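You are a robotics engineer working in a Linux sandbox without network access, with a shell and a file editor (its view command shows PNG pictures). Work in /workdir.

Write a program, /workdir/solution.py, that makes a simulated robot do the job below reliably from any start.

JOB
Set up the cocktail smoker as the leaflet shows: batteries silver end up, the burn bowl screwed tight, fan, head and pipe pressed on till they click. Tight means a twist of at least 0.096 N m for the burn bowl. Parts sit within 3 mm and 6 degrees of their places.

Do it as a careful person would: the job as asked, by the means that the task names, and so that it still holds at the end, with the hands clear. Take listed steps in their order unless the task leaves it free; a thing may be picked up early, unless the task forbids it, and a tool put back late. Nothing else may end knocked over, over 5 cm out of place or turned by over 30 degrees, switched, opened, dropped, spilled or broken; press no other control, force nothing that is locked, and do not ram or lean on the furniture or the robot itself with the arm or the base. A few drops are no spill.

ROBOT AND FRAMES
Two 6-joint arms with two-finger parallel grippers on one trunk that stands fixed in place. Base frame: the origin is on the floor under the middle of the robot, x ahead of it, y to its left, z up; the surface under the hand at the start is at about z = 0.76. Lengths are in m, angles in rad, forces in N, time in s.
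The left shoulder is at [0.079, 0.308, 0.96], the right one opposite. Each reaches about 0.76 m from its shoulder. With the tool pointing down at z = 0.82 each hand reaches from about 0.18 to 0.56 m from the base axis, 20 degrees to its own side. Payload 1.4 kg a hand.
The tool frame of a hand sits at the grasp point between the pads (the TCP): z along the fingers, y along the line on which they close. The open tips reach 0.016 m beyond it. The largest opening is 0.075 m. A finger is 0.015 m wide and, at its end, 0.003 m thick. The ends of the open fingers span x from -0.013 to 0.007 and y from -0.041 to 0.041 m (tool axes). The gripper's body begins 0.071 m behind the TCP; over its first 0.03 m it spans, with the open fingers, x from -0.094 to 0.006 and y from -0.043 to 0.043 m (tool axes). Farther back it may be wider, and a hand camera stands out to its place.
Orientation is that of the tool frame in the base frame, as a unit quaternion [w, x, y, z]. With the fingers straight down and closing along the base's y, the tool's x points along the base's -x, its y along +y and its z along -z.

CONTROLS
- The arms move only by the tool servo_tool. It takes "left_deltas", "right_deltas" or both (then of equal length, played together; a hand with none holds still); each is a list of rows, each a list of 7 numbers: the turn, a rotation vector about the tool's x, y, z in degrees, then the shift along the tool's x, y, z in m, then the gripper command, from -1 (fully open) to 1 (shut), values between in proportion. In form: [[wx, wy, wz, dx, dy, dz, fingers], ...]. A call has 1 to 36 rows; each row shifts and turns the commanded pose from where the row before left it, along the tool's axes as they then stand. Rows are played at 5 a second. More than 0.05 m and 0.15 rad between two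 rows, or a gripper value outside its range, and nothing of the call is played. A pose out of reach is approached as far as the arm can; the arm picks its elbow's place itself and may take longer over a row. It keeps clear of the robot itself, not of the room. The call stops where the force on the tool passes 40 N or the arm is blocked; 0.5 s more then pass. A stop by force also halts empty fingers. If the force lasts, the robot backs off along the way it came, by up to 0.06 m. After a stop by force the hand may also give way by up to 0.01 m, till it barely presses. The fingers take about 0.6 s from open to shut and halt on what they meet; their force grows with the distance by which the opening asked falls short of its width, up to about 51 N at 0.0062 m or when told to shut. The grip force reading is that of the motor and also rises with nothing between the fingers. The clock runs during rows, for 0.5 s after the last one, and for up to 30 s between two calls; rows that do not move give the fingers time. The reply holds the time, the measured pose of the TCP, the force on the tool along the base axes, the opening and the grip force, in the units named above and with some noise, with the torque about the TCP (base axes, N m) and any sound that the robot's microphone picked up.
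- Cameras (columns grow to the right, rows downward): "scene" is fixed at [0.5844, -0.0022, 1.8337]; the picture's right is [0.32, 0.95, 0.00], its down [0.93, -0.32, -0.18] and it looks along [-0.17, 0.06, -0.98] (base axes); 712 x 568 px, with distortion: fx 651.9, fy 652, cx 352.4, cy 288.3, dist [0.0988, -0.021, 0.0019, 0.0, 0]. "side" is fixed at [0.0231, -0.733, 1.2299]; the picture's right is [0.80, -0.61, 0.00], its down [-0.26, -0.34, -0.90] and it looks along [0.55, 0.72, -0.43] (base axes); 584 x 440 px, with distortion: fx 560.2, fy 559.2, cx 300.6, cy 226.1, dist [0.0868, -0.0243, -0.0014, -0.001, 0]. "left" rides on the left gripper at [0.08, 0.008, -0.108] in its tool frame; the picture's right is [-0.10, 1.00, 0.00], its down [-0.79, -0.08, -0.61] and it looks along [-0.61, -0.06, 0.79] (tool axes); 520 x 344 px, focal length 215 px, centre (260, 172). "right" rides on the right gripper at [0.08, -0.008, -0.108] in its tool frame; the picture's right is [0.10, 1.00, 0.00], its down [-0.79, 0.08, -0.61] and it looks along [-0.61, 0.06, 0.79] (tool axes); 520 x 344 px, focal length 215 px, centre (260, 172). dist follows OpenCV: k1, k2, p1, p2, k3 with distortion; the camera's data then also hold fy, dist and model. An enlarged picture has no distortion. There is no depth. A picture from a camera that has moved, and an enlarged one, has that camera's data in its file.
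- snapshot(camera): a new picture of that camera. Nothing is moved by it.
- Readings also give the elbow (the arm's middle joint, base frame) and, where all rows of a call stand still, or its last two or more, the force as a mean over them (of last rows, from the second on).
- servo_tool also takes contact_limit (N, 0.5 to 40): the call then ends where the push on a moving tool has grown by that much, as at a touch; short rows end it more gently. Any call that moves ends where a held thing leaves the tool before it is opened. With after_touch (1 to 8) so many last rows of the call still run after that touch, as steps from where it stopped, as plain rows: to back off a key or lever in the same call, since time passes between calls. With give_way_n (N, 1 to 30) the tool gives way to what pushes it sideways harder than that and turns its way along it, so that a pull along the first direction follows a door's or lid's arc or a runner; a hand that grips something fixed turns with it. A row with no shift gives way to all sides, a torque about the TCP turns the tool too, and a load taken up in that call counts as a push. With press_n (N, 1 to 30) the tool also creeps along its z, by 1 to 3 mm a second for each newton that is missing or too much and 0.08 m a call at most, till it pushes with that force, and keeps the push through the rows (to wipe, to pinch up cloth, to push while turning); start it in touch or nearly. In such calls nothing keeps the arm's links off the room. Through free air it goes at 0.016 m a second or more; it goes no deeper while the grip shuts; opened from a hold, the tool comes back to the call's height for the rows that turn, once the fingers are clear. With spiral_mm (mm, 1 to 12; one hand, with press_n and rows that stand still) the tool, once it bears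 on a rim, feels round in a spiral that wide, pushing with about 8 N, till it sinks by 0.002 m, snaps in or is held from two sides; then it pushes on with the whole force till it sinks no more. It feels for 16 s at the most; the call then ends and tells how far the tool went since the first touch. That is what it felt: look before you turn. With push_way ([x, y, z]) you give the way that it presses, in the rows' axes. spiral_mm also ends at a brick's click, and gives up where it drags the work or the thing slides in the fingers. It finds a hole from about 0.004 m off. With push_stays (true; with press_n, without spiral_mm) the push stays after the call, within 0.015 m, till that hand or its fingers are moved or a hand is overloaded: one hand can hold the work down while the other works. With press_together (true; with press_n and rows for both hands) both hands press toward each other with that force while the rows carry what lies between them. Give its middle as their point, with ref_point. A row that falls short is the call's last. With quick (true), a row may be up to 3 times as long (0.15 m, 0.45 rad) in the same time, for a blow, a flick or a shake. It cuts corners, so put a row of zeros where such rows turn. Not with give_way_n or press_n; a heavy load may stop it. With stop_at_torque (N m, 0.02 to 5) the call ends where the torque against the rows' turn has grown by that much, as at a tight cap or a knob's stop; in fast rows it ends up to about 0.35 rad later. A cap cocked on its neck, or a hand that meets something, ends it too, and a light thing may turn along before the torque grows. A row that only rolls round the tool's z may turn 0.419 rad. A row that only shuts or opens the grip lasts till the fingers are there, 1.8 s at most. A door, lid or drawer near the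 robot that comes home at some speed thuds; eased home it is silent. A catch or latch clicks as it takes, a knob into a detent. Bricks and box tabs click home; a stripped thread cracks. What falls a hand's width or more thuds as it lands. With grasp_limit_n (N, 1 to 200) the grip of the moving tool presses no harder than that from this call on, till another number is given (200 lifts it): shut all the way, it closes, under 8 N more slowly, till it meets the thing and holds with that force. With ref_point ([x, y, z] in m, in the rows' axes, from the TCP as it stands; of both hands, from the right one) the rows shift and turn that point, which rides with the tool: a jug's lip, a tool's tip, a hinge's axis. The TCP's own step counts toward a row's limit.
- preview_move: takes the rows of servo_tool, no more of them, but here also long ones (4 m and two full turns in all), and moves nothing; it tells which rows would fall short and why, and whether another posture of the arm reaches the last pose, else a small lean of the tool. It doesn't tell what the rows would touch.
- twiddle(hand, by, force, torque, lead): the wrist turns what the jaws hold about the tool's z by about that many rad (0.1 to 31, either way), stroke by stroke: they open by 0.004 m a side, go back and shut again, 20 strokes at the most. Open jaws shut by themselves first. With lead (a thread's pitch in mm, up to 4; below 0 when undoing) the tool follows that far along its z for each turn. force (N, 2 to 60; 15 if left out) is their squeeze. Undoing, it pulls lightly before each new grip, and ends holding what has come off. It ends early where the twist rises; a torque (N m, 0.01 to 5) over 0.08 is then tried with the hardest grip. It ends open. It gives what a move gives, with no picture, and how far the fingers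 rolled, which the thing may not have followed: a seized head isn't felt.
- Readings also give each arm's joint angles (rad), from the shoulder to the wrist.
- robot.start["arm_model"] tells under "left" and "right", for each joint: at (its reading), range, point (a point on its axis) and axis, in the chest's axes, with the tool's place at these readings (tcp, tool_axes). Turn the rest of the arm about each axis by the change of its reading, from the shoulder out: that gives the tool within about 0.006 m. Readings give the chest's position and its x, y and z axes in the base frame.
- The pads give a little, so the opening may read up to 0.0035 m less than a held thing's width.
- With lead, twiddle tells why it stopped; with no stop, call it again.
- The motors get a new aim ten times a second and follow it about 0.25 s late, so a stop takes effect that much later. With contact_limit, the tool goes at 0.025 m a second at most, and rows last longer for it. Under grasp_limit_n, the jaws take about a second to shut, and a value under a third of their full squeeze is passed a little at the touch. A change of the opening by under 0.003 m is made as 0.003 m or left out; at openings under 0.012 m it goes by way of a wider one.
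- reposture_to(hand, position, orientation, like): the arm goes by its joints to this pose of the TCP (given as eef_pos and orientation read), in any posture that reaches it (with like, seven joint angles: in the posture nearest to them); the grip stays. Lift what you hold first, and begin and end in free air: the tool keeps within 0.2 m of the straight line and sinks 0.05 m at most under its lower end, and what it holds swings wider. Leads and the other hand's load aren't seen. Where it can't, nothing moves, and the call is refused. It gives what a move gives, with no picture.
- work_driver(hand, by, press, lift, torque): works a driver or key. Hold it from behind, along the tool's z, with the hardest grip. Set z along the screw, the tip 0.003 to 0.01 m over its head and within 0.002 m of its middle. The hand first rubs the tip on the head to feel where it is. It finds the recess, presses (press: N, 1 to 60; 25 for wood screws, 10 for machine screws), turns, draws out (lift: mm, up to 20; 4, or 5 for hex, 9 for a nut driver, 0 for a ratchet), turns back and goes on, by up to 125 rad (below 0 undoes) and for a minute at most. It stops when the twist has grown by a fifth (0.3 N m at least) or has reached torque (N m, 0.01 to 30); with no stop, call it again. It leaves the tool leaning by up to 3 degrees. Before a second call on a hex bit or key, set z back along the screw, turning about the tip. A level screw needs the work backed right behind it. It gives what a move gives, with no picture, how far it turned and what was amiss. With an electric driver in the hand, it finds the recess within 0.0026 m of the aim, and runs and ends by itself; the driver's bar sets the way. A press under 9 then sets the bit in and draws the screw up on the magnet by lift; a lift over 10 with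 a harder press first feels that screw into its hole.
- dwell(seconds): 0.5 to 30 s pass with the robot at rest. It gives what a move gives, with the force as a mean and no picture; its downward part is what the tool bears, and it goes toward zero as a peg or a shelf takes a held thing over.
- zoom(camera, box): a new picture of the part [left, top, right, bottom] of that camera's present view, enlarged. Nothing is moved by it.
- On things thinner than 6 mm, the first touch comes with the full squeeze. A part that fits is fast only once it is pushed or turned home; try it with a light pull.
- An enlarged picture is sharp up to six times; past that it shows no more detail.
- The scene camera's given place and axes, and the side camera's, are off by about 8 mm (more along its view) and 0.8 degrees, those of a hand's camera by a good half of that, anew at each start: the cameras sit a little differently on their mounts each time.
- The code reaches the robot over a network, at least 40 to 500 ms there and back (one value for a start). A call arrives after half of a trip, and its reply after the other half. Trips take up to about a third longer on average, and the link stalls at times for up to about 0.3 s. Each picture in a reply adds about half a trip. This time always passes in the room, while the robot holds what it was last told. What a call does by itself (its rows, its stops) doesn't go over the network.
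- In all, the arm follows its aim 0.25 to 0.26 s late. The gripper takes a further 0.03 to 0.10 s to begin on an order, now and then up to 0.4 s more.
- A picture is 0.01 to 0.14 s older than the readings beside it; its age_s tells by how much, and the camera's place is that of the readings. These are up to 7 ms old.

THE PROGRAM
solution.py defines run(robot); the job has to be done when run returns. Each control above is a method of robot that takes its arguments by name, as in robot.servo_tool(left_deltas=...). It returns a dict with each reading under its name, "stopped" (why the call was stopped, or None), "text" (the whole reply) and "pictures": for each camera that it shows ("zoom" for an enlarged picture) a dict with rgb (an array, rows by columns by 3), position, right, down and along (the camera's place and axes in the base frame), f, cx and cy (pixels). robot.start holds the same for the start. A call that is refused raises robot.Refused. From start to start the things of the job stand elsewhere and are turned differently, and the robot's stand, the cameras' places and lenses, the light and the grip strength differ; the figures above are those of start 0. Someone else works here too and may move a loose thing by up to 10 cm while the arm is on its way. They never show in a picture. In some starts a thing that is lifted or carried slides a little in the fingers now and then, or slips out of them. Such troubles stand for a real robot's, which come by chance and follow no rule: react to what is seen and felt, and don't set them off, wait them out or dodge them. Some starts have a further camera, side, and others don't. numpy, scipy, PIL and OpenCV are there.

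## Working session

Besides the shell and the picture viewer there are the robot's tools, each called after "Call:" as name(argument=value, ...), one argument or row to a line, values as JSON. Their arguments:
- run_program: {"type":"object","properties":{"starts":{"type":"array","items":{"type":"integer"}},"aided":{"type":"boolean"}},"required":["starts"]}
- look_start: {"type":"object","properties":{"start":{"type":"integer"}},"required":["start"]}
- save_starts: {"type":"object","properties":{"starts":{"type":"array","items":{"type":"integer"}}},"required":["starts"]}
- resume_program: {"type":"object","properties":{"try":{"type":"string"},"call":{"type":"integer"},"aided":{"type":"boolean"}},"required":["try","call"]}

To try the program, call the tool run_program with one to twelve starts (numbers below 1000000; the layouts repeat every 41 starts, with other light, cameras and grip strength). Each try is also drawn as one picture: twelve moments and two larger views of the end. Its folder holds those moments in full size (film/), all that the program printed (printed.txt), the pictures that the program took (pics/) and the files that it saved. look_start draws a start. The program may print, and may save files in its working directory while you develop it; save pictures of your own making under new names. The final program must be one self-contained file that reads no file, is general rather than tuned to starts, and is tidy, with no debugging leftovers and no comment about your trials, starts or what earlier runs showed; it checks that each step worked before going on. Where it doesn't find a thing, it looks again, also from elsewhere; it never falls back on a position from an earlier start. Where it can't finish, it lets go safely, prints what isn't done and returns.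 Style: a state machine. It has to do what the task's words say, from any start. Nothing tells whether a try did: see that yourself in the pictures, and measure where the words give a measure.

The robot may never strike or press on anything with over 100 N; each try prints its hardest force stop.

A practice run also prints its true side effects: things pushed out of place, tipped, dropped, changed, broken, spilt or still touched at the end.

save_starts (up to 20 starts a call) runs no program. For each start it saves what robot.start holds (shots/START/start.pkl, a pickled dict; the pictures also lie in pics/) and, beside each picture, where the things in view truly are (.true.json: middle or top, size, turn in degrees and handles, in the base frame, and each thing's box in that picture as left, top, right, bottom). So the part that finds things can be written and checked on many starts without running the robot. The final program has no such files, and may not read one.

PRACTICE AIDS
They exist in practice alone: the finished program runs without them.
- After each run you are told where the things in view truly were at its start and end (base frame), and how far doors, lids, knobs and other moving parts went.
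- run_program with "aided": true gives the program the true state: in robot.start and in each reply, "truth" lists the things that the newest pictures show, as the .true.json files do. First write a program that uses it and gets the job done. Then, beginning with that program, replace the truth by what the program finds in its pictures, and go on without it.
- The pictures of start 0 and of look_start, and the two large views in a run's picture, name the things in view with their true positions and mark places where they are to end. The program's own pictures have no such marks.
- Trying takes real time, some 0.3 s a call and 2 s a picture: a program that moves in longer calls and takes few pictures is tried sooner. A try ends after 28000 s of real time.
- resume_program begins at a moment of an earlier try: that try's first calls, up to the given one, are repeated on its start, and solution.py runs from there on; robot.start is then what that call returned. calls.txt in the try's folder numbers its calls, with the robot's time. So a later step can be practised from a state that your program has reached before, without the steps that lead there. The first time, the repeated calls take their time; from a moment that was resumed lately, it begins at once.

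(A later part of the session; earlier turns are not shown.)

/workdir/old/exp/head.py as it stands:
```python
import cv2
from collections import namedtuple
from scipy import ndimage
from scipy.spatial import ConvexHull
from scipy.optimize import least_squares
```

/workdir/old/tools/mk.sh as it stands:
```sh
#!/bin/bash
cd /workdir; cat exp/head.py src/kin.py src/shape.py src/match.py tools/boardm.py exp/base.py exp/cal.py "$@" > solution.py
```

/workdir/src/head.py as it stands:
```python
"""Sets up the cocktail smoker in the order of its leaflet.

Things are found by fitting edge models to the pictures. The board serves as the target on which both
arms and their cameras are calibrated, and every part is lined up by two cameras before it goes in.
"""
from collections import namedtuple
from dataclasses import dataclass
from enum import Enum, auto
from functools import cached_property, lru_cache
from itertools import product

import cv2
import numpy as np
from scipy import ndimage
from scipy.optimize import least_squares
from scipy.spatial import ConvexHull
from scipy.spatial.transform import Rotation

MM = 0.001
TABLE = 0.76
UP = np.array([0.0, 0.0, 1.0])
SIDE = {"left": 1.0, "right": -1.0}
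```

Call:
run_program(
  starts=[0],
)

```text
start 0: the program ran to its end; ended at 355 s after 278 calls; force stops 0; side effects: none; picture: runs/014_start0/film.png
truly, at the start (base frame, m): battery middle [0.517, -0.176, 0.799], turned -90.0 degrees; battery middle [0.516, -0.228, 0.799], turned -90.0 degrees; oak pellet middle [0.516, -0.28, 0.789], turned -90.0 degrees; rocks glass middle [0.466, 0.255, 0.792], turned -93.0 degrees; ice ball middle [0.486, 0.369, 0.783], turned -103.0 degrees; smoke dome middle [0.651, 0.307, 0.825], turned -105.0 degrees; fan wheel middle [0.439, -0.176, 0.767], turned -88.0 degrees; smoker head middle [0.402, -0.26, 0.782], turned -96.0 degrees; burn bowl middle [0.377, -0.368, 0.773], turned -105.0 degrees; smoke pipe middle [0.623, -0.338, 0.815], turned 72.0 degrees; parts holder middle [0.516, -0.228, 0.774], turned -90.0 degrees; ice mould middle [0.486, 0.369, 0.765], turned -103.0 degrees; smoker board middle [0.546, 0.009, 0.806], turned -94.0 degrees; parts holder middle [0.623, -0.339, 0.791], turned -108.0 degrees
truly, at the end (base frame, m): battery middle [0.552, -0.055, 0.829], turned -90.0 degrees; battery middle [0.532, -0.054, 0.829], turned -95.0 degrees; oak pellet middle [0.516, -0.282, 0.789], turned -89.0 degrees; rocks glass middle [0.466, 0.255, 0.792], turned -93.0 degrees; ice ball middle [0.486, 0.369, 0.783], turned -103.0 degrees; smoke dome middle [0.651, 0.307, 0.825], turned -105.0 degrees; fan wheel middle [0.54, -0.085, 0.849], turned -101.0 degrees; smoker head middle [0.54, -0.073, 0.857], turned -94.0 degrees; burn bowl middle [0.377, -0.368, 0.773], turned -105.0 degrees; smoke pipe middle [0.623, -0.338, 0.815], turned 72.0 degrees; smoker board middle [0.546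, 0.009, 0.806], turned -94.0 degrees; leaflet middle [0.721, -0.013, 0.905], turned -95.0 degrees; parts holder middle [0.515, -0.231, 0.774], turned -90.0 degrees; parts holder middle [0.623, -0.339, 0.791], turned -108.0 degrees; ice mould middle [0.486, 0.369, 0.765], turned -103.0 degrees; dish cloth middle [0.959, -0.022, 0.761], its own corners [[1.129, 0.122, 0.761], [0.827, 0.146, 0.762], [0.797, -0.157, 0.761], [1.098, -0.181, 0.763]], 100% lying open
```

```bash
cd /workdir && cat runs/014_start0/log.txt
```

```text
== survey ['first battery'] t 0.0 real 0
== calibrate ['first battery'] t 5.9 real 26
  fingers left 0.81 378 [0.4 -0.7 -0.2 deg | -0.5 1.4 -4.1 mm] sd [0.1 0.1 0.1 deg | 0.1 0.0 0.1 mm]
  fingers right 0.84 365 [0.1 -0.4 -0.2 deg | 4.2 -6.1 -3.7 mm] sd [0.1 0.1 0.1 deg | 0.1 0.0 0.1 mm]
== approach ['first battery'] t 84.2 real 97
  plan left 4.9 [ 45.   -44.33 -33.79]
  plan right 3.5 [25.   26.81 28.01]
  locate first battery 0.83 73 moved [0.1 -0.3 -0.0 deg | -1.1 1.3 -1.9 mm]
  locate first battery 0.83 73 moved [0.2 -0.3 0.0 deg | -0.0 0.6 -0.6 mm]
== grasp ['first battery'] t 93.2 real 106
  settle True [-0.4  -0.41 -0.94]
  grip (0, 35) 12.7 30.4
== carry ['first battery'] t 104.9 real 117
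== align ['first battery'] t 114.3 real 130
  locate first battery 0.75 150 moved [-1.5 0.2 -0.5 deg | 0.4 2.2 0.3 mm] goal [-1.9 -0.3 4.7 deg | 0.2 -1.2 40.7 mm]
  settle True [-0.14 -0.11  1.17]
  locate first battery 0.78 147 moved [0.3 -0.2 0.0 deg | 0.4 -2.3 2.1 mm] goal [0.2 -0.3 4.5 deg | 0.7 -2.3 32.6 mm]
  settle True [0.03 0.65 0.38]
== insert ['first battery'] t 128.0 real 154
    play [-0.1 -0.0 4.7 deg | 0.6 -0.6 21.6 mm] F [2.7 0.5 0. ] M [-0.02, -0.01, -0.01] w 12.7
    play [0.1 -0.0 4.7 deg | -0.2 -0.3 0.3 mm] F [ 0.1  0.3 -0.7] M [0.02, 0.0, 0.01] w 12.7
== press ['first battery'] t 132.9 real 160
    play [-0.4 -0.5 4.6 deg | 0.9 -0.9 -7.2 mm] F [1.82 0.53 5.25] M [0.06, -0.03, 0.0] w 12.7
    play [-0.3 -0.5 4.7 deg | 1.0 -1.6 -8.4 mm] F [-3.43 -1.66  8.58] M [0.07, -0.05, 0.0] w 12.7
    play [-0.4 -0.5 4.7 deg | 0.9 -1.8 -9.2 mm] F [-1.99 -1.42 14.43] M [0.05, -0.05, 0.06] w 12.7
    play [0.1 -0.2 4.5 deg | 0.0 -0.1 -7.1 mm] F [-4.6 -2.2  0. ] M [0.02, 0.01, 0.01] w 12.7
== release ['first battery'] t 140.6 real 173
  grip (20.2,) 19.8 0.0
== check ['first battery'] t 144.5 real 176
  grip (75.0,) 74.5 0.0
  locate first battery 0.75 104 moved [-0.7 0.3 -0.0 deg | 0.3 -0.2 0.8 mm] goal [-0.6 0.1 4.5 deg | 0.4 -0.3 -6.4 mm]
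== approach ['second battery'] t 146.5 real 182
  plan left 35.8 [ 60.   -17.27 -34.86]
  plan right 3.4 [25.    0.79 -0.94]
  locate second battery 0.87 82 moved [-0.2 -0.9 -1.0 deg | 5.1 0.9 -2.6 mm]
  locate second battery 0.82 82 moved [0.1 -0.7 0.4 deg | -0.8 0.7 0.2 mm]
== grasp ['second battery'] t 156.8 real 191
  settle True [-1.05 -0.24 -1.34]
  grip (0, 35) 12.9 30.8
== carry ['second battery'] t 168.3 real 201
== align ['second battery'] t 172.4 real 206
  locate second battery 0.78 149 moved [-0.4 0.1 0.8 deg | -2.3 -0.5 1.2 mm] goal [-1.0 -0.4 2.3 deg | -2.1 -2.7 38.4 mm]
  settle False [ 0.29 -1.14  0.06]
  locate second battery 0.76 159 moved [0.1 0.2 -0.0 deg | -2.2 -1.7 -0.2 mm] goal [0.1 0.1 2.1 deg | -1.0 -1.4 29.2 mm]
  settle False [0.52 0.92 1.2 ]
== insert ['second battery'] t 193.6 real 237
    play [-0.0 -0.0 2.3 deg | 0.1 -0.6 20.6 mm] F [-1.1  0.1 -0.3] M [0.02, 0.02, 0.04] w 12.9
    play [0.2 0.1 2.2 deg | -0.7 -0.0 3.5 mm] F [0.6 0.3 0.3] M [0.03, 0.06, 0.02] w 12.9
== press ['second battery'] t 198.5 real 244
    play [-0.6 0.1 1.8 deg | -0.4 -1.1 -6.4 mm] F [-0.58 -0.17  2.44] M [0.04, 0.02, -0.02] w 12.9
    play [-0.6 0.1 1.9 deg | -0.2 -1.6 -7.5 mm] F [-2.79  0.    8.24] M [0.0, -0.01, -0.01] w 12.9
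    play [-0.5 0.2 1.9 deg | -0.4 -2.3 -8.5 mm] F [-2.13 -0.99 12.92] M [-0.03, 0.0, -0.02] w 12.9
    play [-0.0 0.3 2.0 deg | -0.5 -0.1 -6.0 mm] F [0.5 1.6 4.3] M [0.0, 0.05, -0.01] w 12.9
== release ['second battery'] t 206.2 real 258
  grip (20.2,) 19.9 0.0
== check ['second battery'] t 210.1 real 261
  grip (75.0,) 74.6 0.0
  locate second battery 0.75 110 moved [-0.2 -0.2 0.0 deg | 0.7 -0.3 -0.4 mm] goal [-0.2 0.1 2.0 deg | 0.2 -0.4 -6.4 mm]
== approach ['fan'] t 212.2 real 267
  plan left 34.8 [ 55.   -29.57 -16.8 ]
  plan right 3.5 [20.   39.6  25.65]
  locate fan 0.91 159 moved [-0.4 0.3 35.4 deg | 1.1 -0.4 -2.6 mm]
  locate fan 0.84 152 moved [-0.1 0.2 36.3 deg | 1.8 1.8 -0.0 mm]
== grasp ['fan'] t 222.2 real 276
  settle True [-0.27 -0.03  0.15]
  grip (0, 35) 30.9 33.2
== carry ['fan'] t 234.0 real 286
== align ['fan'] t 239.1 real 293
  locate fan 0.74 177 moved [0.1 0.2 36.2 deg | 0.8 -0.5 0.7 mm] goal [-0.0 0.1 -151.4 deg | -1.4 0.4 29.6 mm]
  settle True [ 0.5  -0.23  0.77]
  locate fan 0.68 190 moved [-0.1 -0.3 36.4 deg | 2.8 0.5 -1.0 mm] goal [-0.5 0.3 -115.6 deg | -2.0 -1.2 12.3 mm]
  settle False [-0.09 -0.74 -0.87]
== insert ['fan'] t 256.8 real 321
    play [-0.0 0.0 -115.3 deg | -1.9 -1.0 5.8 mm] F [-3.2 -1.1  1.1] M [0.03, 0.04, 0.0] w 30.9
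    play [0.0 -0.1 -115.6 deg | -0.4 0.1 -1.3 mm] F [-1.8 -0.3  2.5] M [0.0, 0.0, 0.03] w 30.9
== press ['fan'] t 260.4 real 327
    play [-0.0 -0.1 -115.7 deg | -0.2 -0.6 -1.9 mm] F [-2.45 -0.32  4.9 ] M [-0.04, -0.02, 0.04] w 30.9
    play [-0.0 -0.1 -115.7 deg | 0.1 -0.8 -2.6 mm] F [ 1.16  0.85 11.36] M [-0.01, -0.08, 0.03] w 30.9
    play [-0.1 -0.4 -115.7 deg | 0.1 -1.1 -3.5 mm] F [-0.44 -0.23 14.69] M [0.01, -0.11, 0.0] w 30.9
   !! right None ['heard: snap']
    play [-0.0 -0.7 -115.7 deg | 0.2 -1.9 -5.0 mm] F [-1.38  0.32 18.33] M [0.0, -0.2, 0.02] w 30.9
    play [-0.0 -0.7 -115.7 deg | 0.6 -2.5 -6.0 mm] F [-1.92 -0.64 21.59] M [-0.08, -0.04, 0.0] w 30.9
    play [-0.2 -1.8 -115.7 deg | 1.4 -4.3 -16.1 mm] F [-1.11  0.57 23.4 ] M [-0.09, -0.25, 0.01] w 31.2
    play [-0.1 -1.9 -115.7 deg | 2.4 -5.9 -22.1 mm] F [-3.03  0.43 28.82] M [-0.25, -0.25, -0.04] w 31.2
    play [-0.0 0.6 -115.9 deg | -0.9 0.4 -11.2 mm] F [-5.4  0.3  3.5] M [-0.2, -0.09, -0.06] w 31.2
== release ['fan'] t 276.1 real 363
  grip (38,) 36.1 0.0
== check ['fan'] t 279.6 real 367
  grip (75.0,) 75.0 0.1
  locate fan 0.59 197 moved [0.1 0.2 1.0 deg | -2.6 -2.9 6.0 mm] goal [0.3 0.6 -114.9 deg | -2.3 3.9 -5.2 mm]
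== approach ['head'] t 281.4 real 373
  plan left 33.2 [ 55.   -56.77 -54.4 ]
  plan right 4.1 [25.   18.48 20.84]
  locate head 0.86 146 moved [-0.0 -0.3 0.6 deg | 1.9 2.3 -1.7 mm]
  locate head 0.90 156 moved [-0.1 -0.4 -0.1 deg | -0.5 0.3 -0.7 mm]
== grasp ['head'] t 291.8 real 383
  settle True [-0.08  0.73 -0.79]
  grip (0, 50) 16.6 50.6
== carry ['head'] t 303.2 real 394
== align ['head'] t 309.0 real 407
  locate head 0.73 229 moved [0.1 -0.1 0.2 deg | -0.8 1.9 0.7 mm] goal [0.1 0.0 0.1 deg | -1.0 -0.1 23.4 mm]
  settle True [-0.06  0.13 -0.69]
  locate head 0.63 237 moved [0.2 0.0 0.2 deg | -2.1 -1.0 -0.2 mm] goal [0.2 0.1 0.4 deg | -2.2 -1.0 8.1 mm]
  settle False [-0.44 -0.66 -1.79]
== insert ['head'] t 328.4 real 455
    play [0.4 0.6 -0.1 deg | -0.9 1.3 5.4 mm] F [1.7 1.4 0.9] M [-0.01, -0.01, 0.01] w 16.6
    play [0.5 0.5 0.2 deg | -3.3 0.1 4.8 mm] F [-1.4 -1.4  0.8] M [0.02, 0.02, -0.05] w 16.6
== press ['head'] t 332.1 real 463
    play [-0.0 -0.0 0.3 deg | -2.5 -0.4 3.0 mm] F [1.67 1.02 5.14] M [-0.07, 0.01, -0.06] w 16.6
    play [-0.0 -0.0 0.4 deg | -2.4 -0.8 1.5 mm] F [ 0.05 -0.17  7.89] M [-0.13, -0.04, -0.08] w 16.6
    play [0.2 -0.4 0.3 deg | -1.4 -0.7 -0.8 mm] F [-0.51  0.65 12.  ] M [-0.19, -0.05, -0.1] w 16.6
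    play [-0.1 -0.7 0.4 deg | -0.8 -1.3 -3.1 mm] F [-1.65 -0.38 15.84] M [-0.09, -0.26, -0.06] w 16.6
    play [-0.3 -0.9 0.3 deg | -0.1 -2.7 -4.4 mm] F [-2.98 -1.17 19.59] M [-0.04, -0.29, -0.06] w 16.6
   !! right None ['heard: snap']
    play [-0.6 -1.1 0.3 deg | 1.5 -5.2 -7.4 mm] F [-3.38 -1.2  24.46] M [-0.04, -0.44, -0.09] w 16.6
    play [-1.3 -1.7 0.4 deg | 3.1 -7.7 -13.6 mm] F [-2.68 -1.1  27.94] M [0.04, -0.24, -0.09] w 16.5
    play [0.8 -0.1 0.2 deg | -2.0 -0.5 -2.3 mm] F [-4.9 -2.5  4.1] M [-0.15, -0.09, -0.12] w 16.6
== release ['head'] t 347.1 real 501
  grip (24,) 23.7 0.0
== check ['head'] t 350.9 real 505
  grip (75.0,) 74.7 0.0
  locate head 0.77 243 moved [-0.9 -0.0 0.5 deg | 2.1 0.6 1.3 mm] goal [-0.1 -0.2 0.7 deg | 0.0 0.0 -1.0 mm]
end
  first battery[-0.6 0.1 4.5 deg | 63.0 9.9 43.6 mm]
  second battery[-0.2 0.1 2.0 deg | 62.8 -10.6 43.6 mm]
  fan[0.3 0.6 -114.9 deg | 91.7 3.9 76.8 mm]
  head[-0.1 -0.2 0.7 deg | 82.0 0.0 72.7 mm]
  board
  [551.01  28.56 760.  ]
```

```bash
cd /workdir && wc -l src/* && cat src/ORDER && cat tools/mk.sh
```

```text
    1 src/ORDER
  140 src/arm.py
   99 src/geom.py
   22 src/head.py
  237 src/job.py
   66 src/kin.py
  176 src/match.py
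   86 src/room.py
  193 src/shape.py
  178 src/sight.py
  220 src/things.py
 1418 total
head geom kin shape things match arm room sight job
#!/bin/bash
cd /workdir; cat $(for f in $(cat src/ORDER); do echo src/$f.py; done) "$@" > solution.py; python -c "exec(open('solution.py').read().replace(\"open('log.txt'\",\"open('/dev/null'\"))"
```

```bash
cd /workdir && cat src/head.py src/geom.py src/kin.py src/shape.py
```

```text
"""Sets up the cocktail smoker in the order of its leaflet.

Things are found by fitting edge models to the pictures. The board serves as the target on which both
arms and their cameras are calibrated, and every part is lined up by two cameras before it goes in.
"""
from collections import namedtuple
from dataclasses import dataclass
from enum import Enum, auto
from functools import cached_property, lru_cache
from itertools import product

import cv2
import numpy as np
from scipy import ndimage
from scipy.optimize import least_squares
from scipy.spatial import ConvexHull
from scipy.spatial.transform import Rotation

MM = 0.001
TABLE = 0.76
UP = np.array([0.0, 0.0, 1.0])
SIDE = {"left": 1.0, "right": -1.0}


# ---------------------------------------------------------------- poses

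def unit(v):
    v = np.asarray(v, float)
    return v / np.maximum(np.linalg.norm(v, axis=-1, keepdims=True), 1e-12)


def dots(a, b):
    return (a * b).sum(-1)


def rot(v):
    return Rotation.from_rotvec(v).as_matrix()


def rotvec(R):
    return Rotation.from_matrix(R).as_rotvec()


def rx(a):
    c, s = np.cos(a), np.sin(a)
    return np.array([[1, 0, 0], [0, c, -s], [0, s, c]])


def ry(a):
    c, s = np.cos(a), np.sin(a)
    return np.array([[c, 0, s], [0, 1, 0], [-s, 0, c]])


def rz(a):
    c, s = np.cos(a), np.sin(a)
    return np.array([[c, -s, 0], [s, c, 0], [0, 0, 1]])


def pose(R=np.eye(3), p=(0, 0, 0)):
    T = np.eye(4)
    T[:3, :3], T[:3, 3] = R, p
    return T


def shift(x, y, z):
    """Pose from a shift in millimetres."""
    return pose(p=np.array([x, y, z]) * MM)


def inv(T):
    return pose(T[:3, :3].T, -T[:3, :3].T @ T[:3, 3])


def apply(T, p):
    return np.asarray(p) @ T[:3, :3].T + T[:3, 3]


def moved(T, by):
    return pose(T[:3, :3], T[:3, 3] + by)


def turned(T, R, about):
    return pose(R, about - R @ about) @ T


def between(A, B, part):
    turn = rotvec(B[:3, :3] @ A[:3, :3].T)
    return pose(rot(turn * part) @ A[:3, :3], A[:3, 3] + (B[:3, 3] - A[:3, 3]) * part)


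def gap(A, B):
    """Distance and angle between two poses."""
    return np.linalg.norm(A[:3, 3] - B[:3, 3]), np.linalg.norm(rotvec(A[:3, :3].T @ B[:3, :3]))


def yaw_of(T):
    return np.arctan2(T[1, 0] - T[0, 1], T[0, 0] + T[1, 1])


def wrap(a):
    return (a + np.pi) % (2 * np.pi) - np.pi


def twist(x):
    """Pose from a turn (first three) and a shift (last three)."""
    return pose(rot(x[:3]), x[3:])


def untwist(T):
    return np.r_[rotvec(T[:3, :3]), T[:3, 3]]


def adjoint(T):
    """Takes a twist in the axes of T to the axes in which T is given."""
    R = T[:3, :3]
    return np.block([[R, np.zeros((3, 3))], [np.cross(T[:3, 3], R.T).T, R]])


def spread(turn, slide):
    """Covariance of a twist from deviations in degrees and millimetres."""
    return np.diag(np.r_[np.radians(np.broadcast_to(turn, 3)), np.broadcast_to(slide, 3) * MM] ** 2)


# ---------------------------------------------------------------- kinematics

FLIP = np.diag([-1.0, 1.0, -1.0])
UPPER, FORE, FORE_BEND = 0.264, np.hypot(0.245, 0.06), np.arctan2(0.06, 0.245)
WRIST, HAND = 0.074, np.array([0.044, 0.0, 0.1663])
Q_MIN = np.array([-2.583, -1.536, FORE_BEND, -1.536, 0.035, -2.059])
Q_MAX = np.array([3.019, 2.059, 3.054, 1.536, 3.107, 2.059])


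def shoulder(hand):
    return np.array([0.06, 0.3 * SIDE[hand], 0.96])


def bearing(hand, point):
    d = point - shoulder(hand)
    return np.arctan2(d[1], d[0])


def chain(hand, q):
    """Tool pose, and the point and axis of each joint, at joint angles q."""
    s = SIDE[hand]
    R1 = rz(-s * q[0])
    p2 = shoulder(hand) + R1 @ [0.02, 0, 0]
    R2 = R1 @ ry(q[1])
    p3 = p2 + R2 @ [0, 0, UPPER]
    R3 = R2 @ ry(q[2] - np.pi / 2)
    p4 = p3 + R3 @ [0.245, 0, 0.06]
    R4 = R3 @ ry(q[3] - np.pi / 2)
    p5 = p4 + R4 @ [0, 0, -WRIST]
    R5 = R4 @ rx(s * (q[4] - np.pi / 2))
    R = R5 @ rz(s * q[5]) @ FLIP
    points = np.array([shoulder(hand), p2, p3, p4, p5, p5])
    axes = np.array([-s * UP, R1[:, 1], R1[:, 1], R1[:, 1], s * R4[:, 0], s * R5[:, 2]])
    return pose(R, p5 + R @ HAND), points, axes


def fk(hand, q):
    return chain(hand, q)[0]


def jacobian(hand, q):
    T, points, axes = chain(hand, q)
    return np.vstack([np.cross(axes, T[:3, 3] - points).T, axes.T])


def ik(hand, T):
    """Elbow-up joint angles for a tool pose; beyond the arm's length the elbow is left straight."""
    s = SIDE[hand]
    w = T[:3, 3] - T[:3, :3] @ HAND - shoulder(hand)
    swing = np.arctan2(w[1], w[0])
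    M = rz(-swing) @ T[:3, :3] @ FLIP
    pitch, roll = np.arctan2(M[0, 2], M[2, 2]), np.arctan2(M[1, 0], M[1, 1])
    lean = -np.arcsin(np.clip(M[1, 2], -1, 1))
    r = np.hypot(w[0], w[1]) - 0.02 + WRIST * np.sin(pitch)
    z = w[2] + WRIST * np.cos(pitch)
    bend = np.arccos(np.clip((r * r + z * z - UPPER ** 2 - FORE ** 2) / (2 * UPPER * FORE), -1, 1))
    q2 = np.arctan2(r, z) - np.arctan2(FORE * np.sin(bend), UPPER + FORE * np.cos(bend))
    q3 = bend + FORE_BEND
    return np.array([-s * swing, q2, q3, pitch + np.pi - q2 - q3, np.pi / 2 + s * lean, s * roll])


def tool_axes(heading, tilt):
    """Fingers down, leaning forward by tilt in the direction heading, closing level across it."""
    return rz(heading) @ ry(-tilt) @ FLIP


# ---------------------------------------------------------------- edge models, built in millimetres

PLAIN, WARM, BLUE, GREY = (0, 0, 0), (1, 0, -1), (-1, 0, 1), (-1, -0.3, 0.3)
GOLD, LIGHT, SHADE = (0.4, 0.6, -1), (1, 0.5, -0.5), (-1, -0.8, -0.6)


def circle(r, count):
    """Points and outward normals round a circle."""
    a = (np.arange(count) + 0.5) / count * 2 * np.pi
    out = np.c_[np.cos(a), np.sin(a), 0 * a]
    return r * out, out


def oblong(a, b, corner, count):
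    """Points and outward normals round a rectangle of half sides a, b; count per side and per corner."""
    points, normals = [], []
    for k, (u, v, n) in enumerate([(a, b, count[1]), (b, a, count[0])] * 2):
        along = ((np.arange(n) + 0.5) / n * 2 - 1) * (v - corner)
        arc = circle(1, 4 * count[2])[1][:count[2]]
        at = np.vstack([np.c_[np.full(n, u), along, np.zeros(n)], [u - corner, v - corner, 0] + corner * arc])
        points.append(at @ rz(k * np.pi / 2).T)
        normals.append(np.vstack([np.tile([1.0, 0, 0], (n, 1)), arc]) @ rz(k * np.pi / 2).T)
    return np.vstack(points), np.vstack(normals)


def corners(xs, ys, zs):
    return np.array(list(product(xs, ys, zs)), float)


def hull(points):
    """Face planes, in metres, of the convex solid round points in millimetres."""
    return np.unique(np.round(ConvexHull(np.asarray(points) * MM).equations, 6), axis=0)


class Shape:
    """The edges that a camera can see of a thing, and the convex solids that make up its bulk.

    An edge's tint is the mix of log red, green and blue that is higher on its inner side than on its outer.
    """

    def __init__(self):
        self.edges, self.opaque, self.bulk = [], [], []

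    def crease(self, points, outer, inner, mode, tint=PLAIN, fillet=0.0):
        """Edge between two faces. It counts where "any" face shows, "both" do, or one alone ("outline")."""
        outer, inner = (np.broadcast_to(unit(face), points.shape) for face in (outer, inner))
        tangent, middle = unit(np.cross(outer, inner)), outer + inner
        core = points - fillet * middle / (1 + dots(outer, inner))[:, None]

        def seen(eye):
            ray = unit(eye - points)
            a, b = dots(outer, ray), dots(inner, ray)
            normal, outline = unit(np.cross(tangent, ray)), a * b < 0
            normal *= np.sign(dots(normal, np.where(outline[:, None], middle, outer - inner)))[:, None]
            shows = {"any": np.maximum(a, b) > 0.03, "both": np.minimum(a, b) > 0.05, "outline": outline}[mode]
            return core + fillet * np.where(outline[:, None], normal, unit(middle)), normal, shows

        self.edges.append((seen, tint))

    def rim(self, loop, at, slopes, mode, tint=PLAIN, fillet=0.0):
        """Level edge along a loop; slopes are its faces' normals, in degrees above the outward level."""
        points, out = loop
        self.crease(points + at, *(np.cos(s) * out + np.sin(s) * UP for s in np.radians(slopes)), mode, tint, fillet)

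    def uprights(self, x, a, b, heights, tint, fillet=0.0):
        for sx, sy in product((1, -1), repeat=2):
            self.crease(corners([x + sx * a], [sy * b], heights), [sx, 0, 0], [0, sy, 0], "outline", tint, fillet)

    def wire(self, points, tangent, outward, tint=PLAIN):
        """Edge that is always part of the outline."""
        def seen(eye):
            normal = unit(np.cross(tangent, eye - points))
            return points, normal * np.sign(normal @ outward)[:, None], np.ones(len(points), bool)

        self.edges.append((seen, tint))

    def lathe(self, x, r, z, tint=PLAIN, slope=0.0):
        """Outline of a turned surface about the upright at x, with radii r at heights z."""
        r, z, slope = (np.tile(v, 2) for v in np.broadcast_arrays(r, z, slope))
        side = np.repeat([1, -1], len(z) // 2)

        def seen(eye):
            c = (r - np.tan(slope) * (eye[2] - z)) / max(np.hypot(eye[0] - x, eye[1]), 1e-9)
            a = np.arctan2(eye[1], eye[0] - x) + side * np.arccos(np.clip(c, -1, 1))
            normal = np.c_[np.cos(a) * np.cos(slope), np.sin(a) * np.cos(slope), np.sin(slope)]
            return np.c_[x + r * np.cos(a), r * np.sin(a), z], normal, np.abs(c) < 0.97

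        self.edges.append((seen, tint))

    def tube(self, line, r, count, tint):
        """Round tube along a polyline."""
        for a, b in zip(line, line[1:]):
            self.solid(np.vstack([end + corners(*[(-0.8 * r, 0.8 * r)] * 3) for end in (a, b)]), clear=True)
        length = np.r_[0, np.cumsum(np.linalg.norm(np.diff(line, axis=0), axis=1))]
        centre = np.array([np.interp(np.linspace(1, length[-1] - 1, count), length, v) for v in line.T]).T
        centre, tangent = np.tile(centre, (2, 1)), np.tile(unit(np.gradient(centre, axis=0)), (2, 1))
        side = np.repeat([1, -1], count)[:, None]

        def seen(eye):
            ray = eye - centre
            across = ray - tangent * dots(ray, tangent)[:, None]
            c = np.minimum(r / np.linalg.norm(across, axis=1), 1)[:, None]
            normal = unit(across) * c + unit(np.cross(tangent, across)) * side * np.sqrt(1 - c * c)
            return centre + r * normal, normal, np.abs(dots(unit(ray), tangent)) < 0.93

        self.edges.append((seen, tint))

    def ball(self, centre, r, count):
        def seen(eye):
            w = unit(eye - centre)
            u = unit(np.cross(w, [0.3, 0.5, 0.1]))
            c = r / np.linalg.norm(eye - centre)
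            normal = circle(1, count)[0] @ [u, np.cross(w, u), w] * np.sqrt(1 - c * c) + c * w
            return centre + r * normal, normal, np.ones(count, bool)

        self.edges.append((seen, PLAIN))
        self.solid(centre + r * np.vstack([circle(np.cos(a), 12)[0] + np.sin(a) * UP for a in np.linspace(-1.4, 1.4, 7)]))

    def solid(self, points, clear=False):
        """Convex bulk round the points; it hides what lies behind it unless it is clear."""
        self.bulk.append(np.asarray(points, float))
        if not clear:
            self.opaque.append(hull(points))

    def prism(self, points, at, z0, z1, clear=False):
        self.solid(np.vstack([points + [*at, z0], points + [*at, z1]]), clear)

    def plate(self, a, b, corner, height, fillet, count):
        """Wooden plate with round corners."""
        loop = oblong(a, b, corner, count)
        self.rim(loop, (0, 0, height), (0, 90), "outline", WARM, fillet)
        self.rim(loop, (0, 0, 0), (0, -90), "outline", WARM, fillet)
        self.prism(oblong(a - 1, b - 1, corner, (2, 2, 2))[0], (0, 0), 2, height - 1.5)

    def boss(self, x, r, z0, z1, tint, count=28):
        """Upright cylinder that stands on a face."""
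        self.lathe(x, r, np.linspace(z0 + 1, z1 - 1, 10), tint)
        self.rim(circle(r, count), (x, 0, z1), (0, 90), "outline", tint)
        self.rim(circle(r, count), (x, 0, z1), (0, 90), "both")
        self.rim(circle(r, count), (x, 0, z0), (0, 90), "both", tint)
        self.prism(circle(r, 16)[0], (x, 0), z0, z1)

    def joined(self, *others):
        """This shape together with others, each given with the shift of its origin."""
        whole = Shape()
        for shape, at in ((self, (0, 0, 0)), *others):
            at = np.array(at, float)

            def carry(seen, at=at):
                def carried(eye):
                    points, normals, shows = seen(eye - at)
                    return points + at, normals, shows
                return carried

            whole.edges += [(carry(seen), tint) for seen, tint in shape.edges]
            whole.opaque += [np.c_[p[:, :3], p[:, 3] - p[:, :3] @ at * MM] for p in shape.opaque]
            whole.bulk += [points + at for points in shape.bulk]
        return whole

    @cached_property
    def box(self):
        """Lowest and highest corner in metres."""
        return np.vstack(self.bulk).min(0) * MM, np.vstack(self.bulk).max(0) * MM

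    @cached_property
    def hulls(self):
        return [hull(points) for points in self.bulk]

    def distance(self, points, most):
        """How near the points come to the bulk, up to most."""
        points = points[np.maximum(self.box[0] - points, points - self.box[1]).max(1) < most]
        if len(points):
            most = min(most, *((points @ planes[:, :3].T + planes[:, 3]).max(1).min() for planes in self.hulls))
        return most

    def hides(self, eye, points, margin):
        hidden = np.zeros(len(points), bool)
        for planes in self.opaque:
            start = planes[:, :3] @ eye + planes[:, 3] - margin
            rate = (points - eye) @ planes[:, :3].T
            t = -start / np.where(np.abs(rate) < 1e-12, 1e-12, rate)
            hidden |= np.where(rate < 0, t, 0).max(1) < np.where(rate >= 0, t, 1).min(1).clip(None, 1)
        return hidden

    def outline(self, eye):
        """Edge points in metres, their normals across the line of sight, whether each shows, and their tints."""
        parts = [seen(eye / MM) for seen, _ in self.edges]
        points, normals, shows = (np.concatenate(x) for x in zip(*parts))
        shows[shows] = ~self.hides(eye, points[shows] * MM, -0.4 * MM)
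        tints = np.repeat([tint for _, tint in self.edges], [len(part[0]) for part in parts], axis=0)
        return points * MM, normals, shows, tints
```

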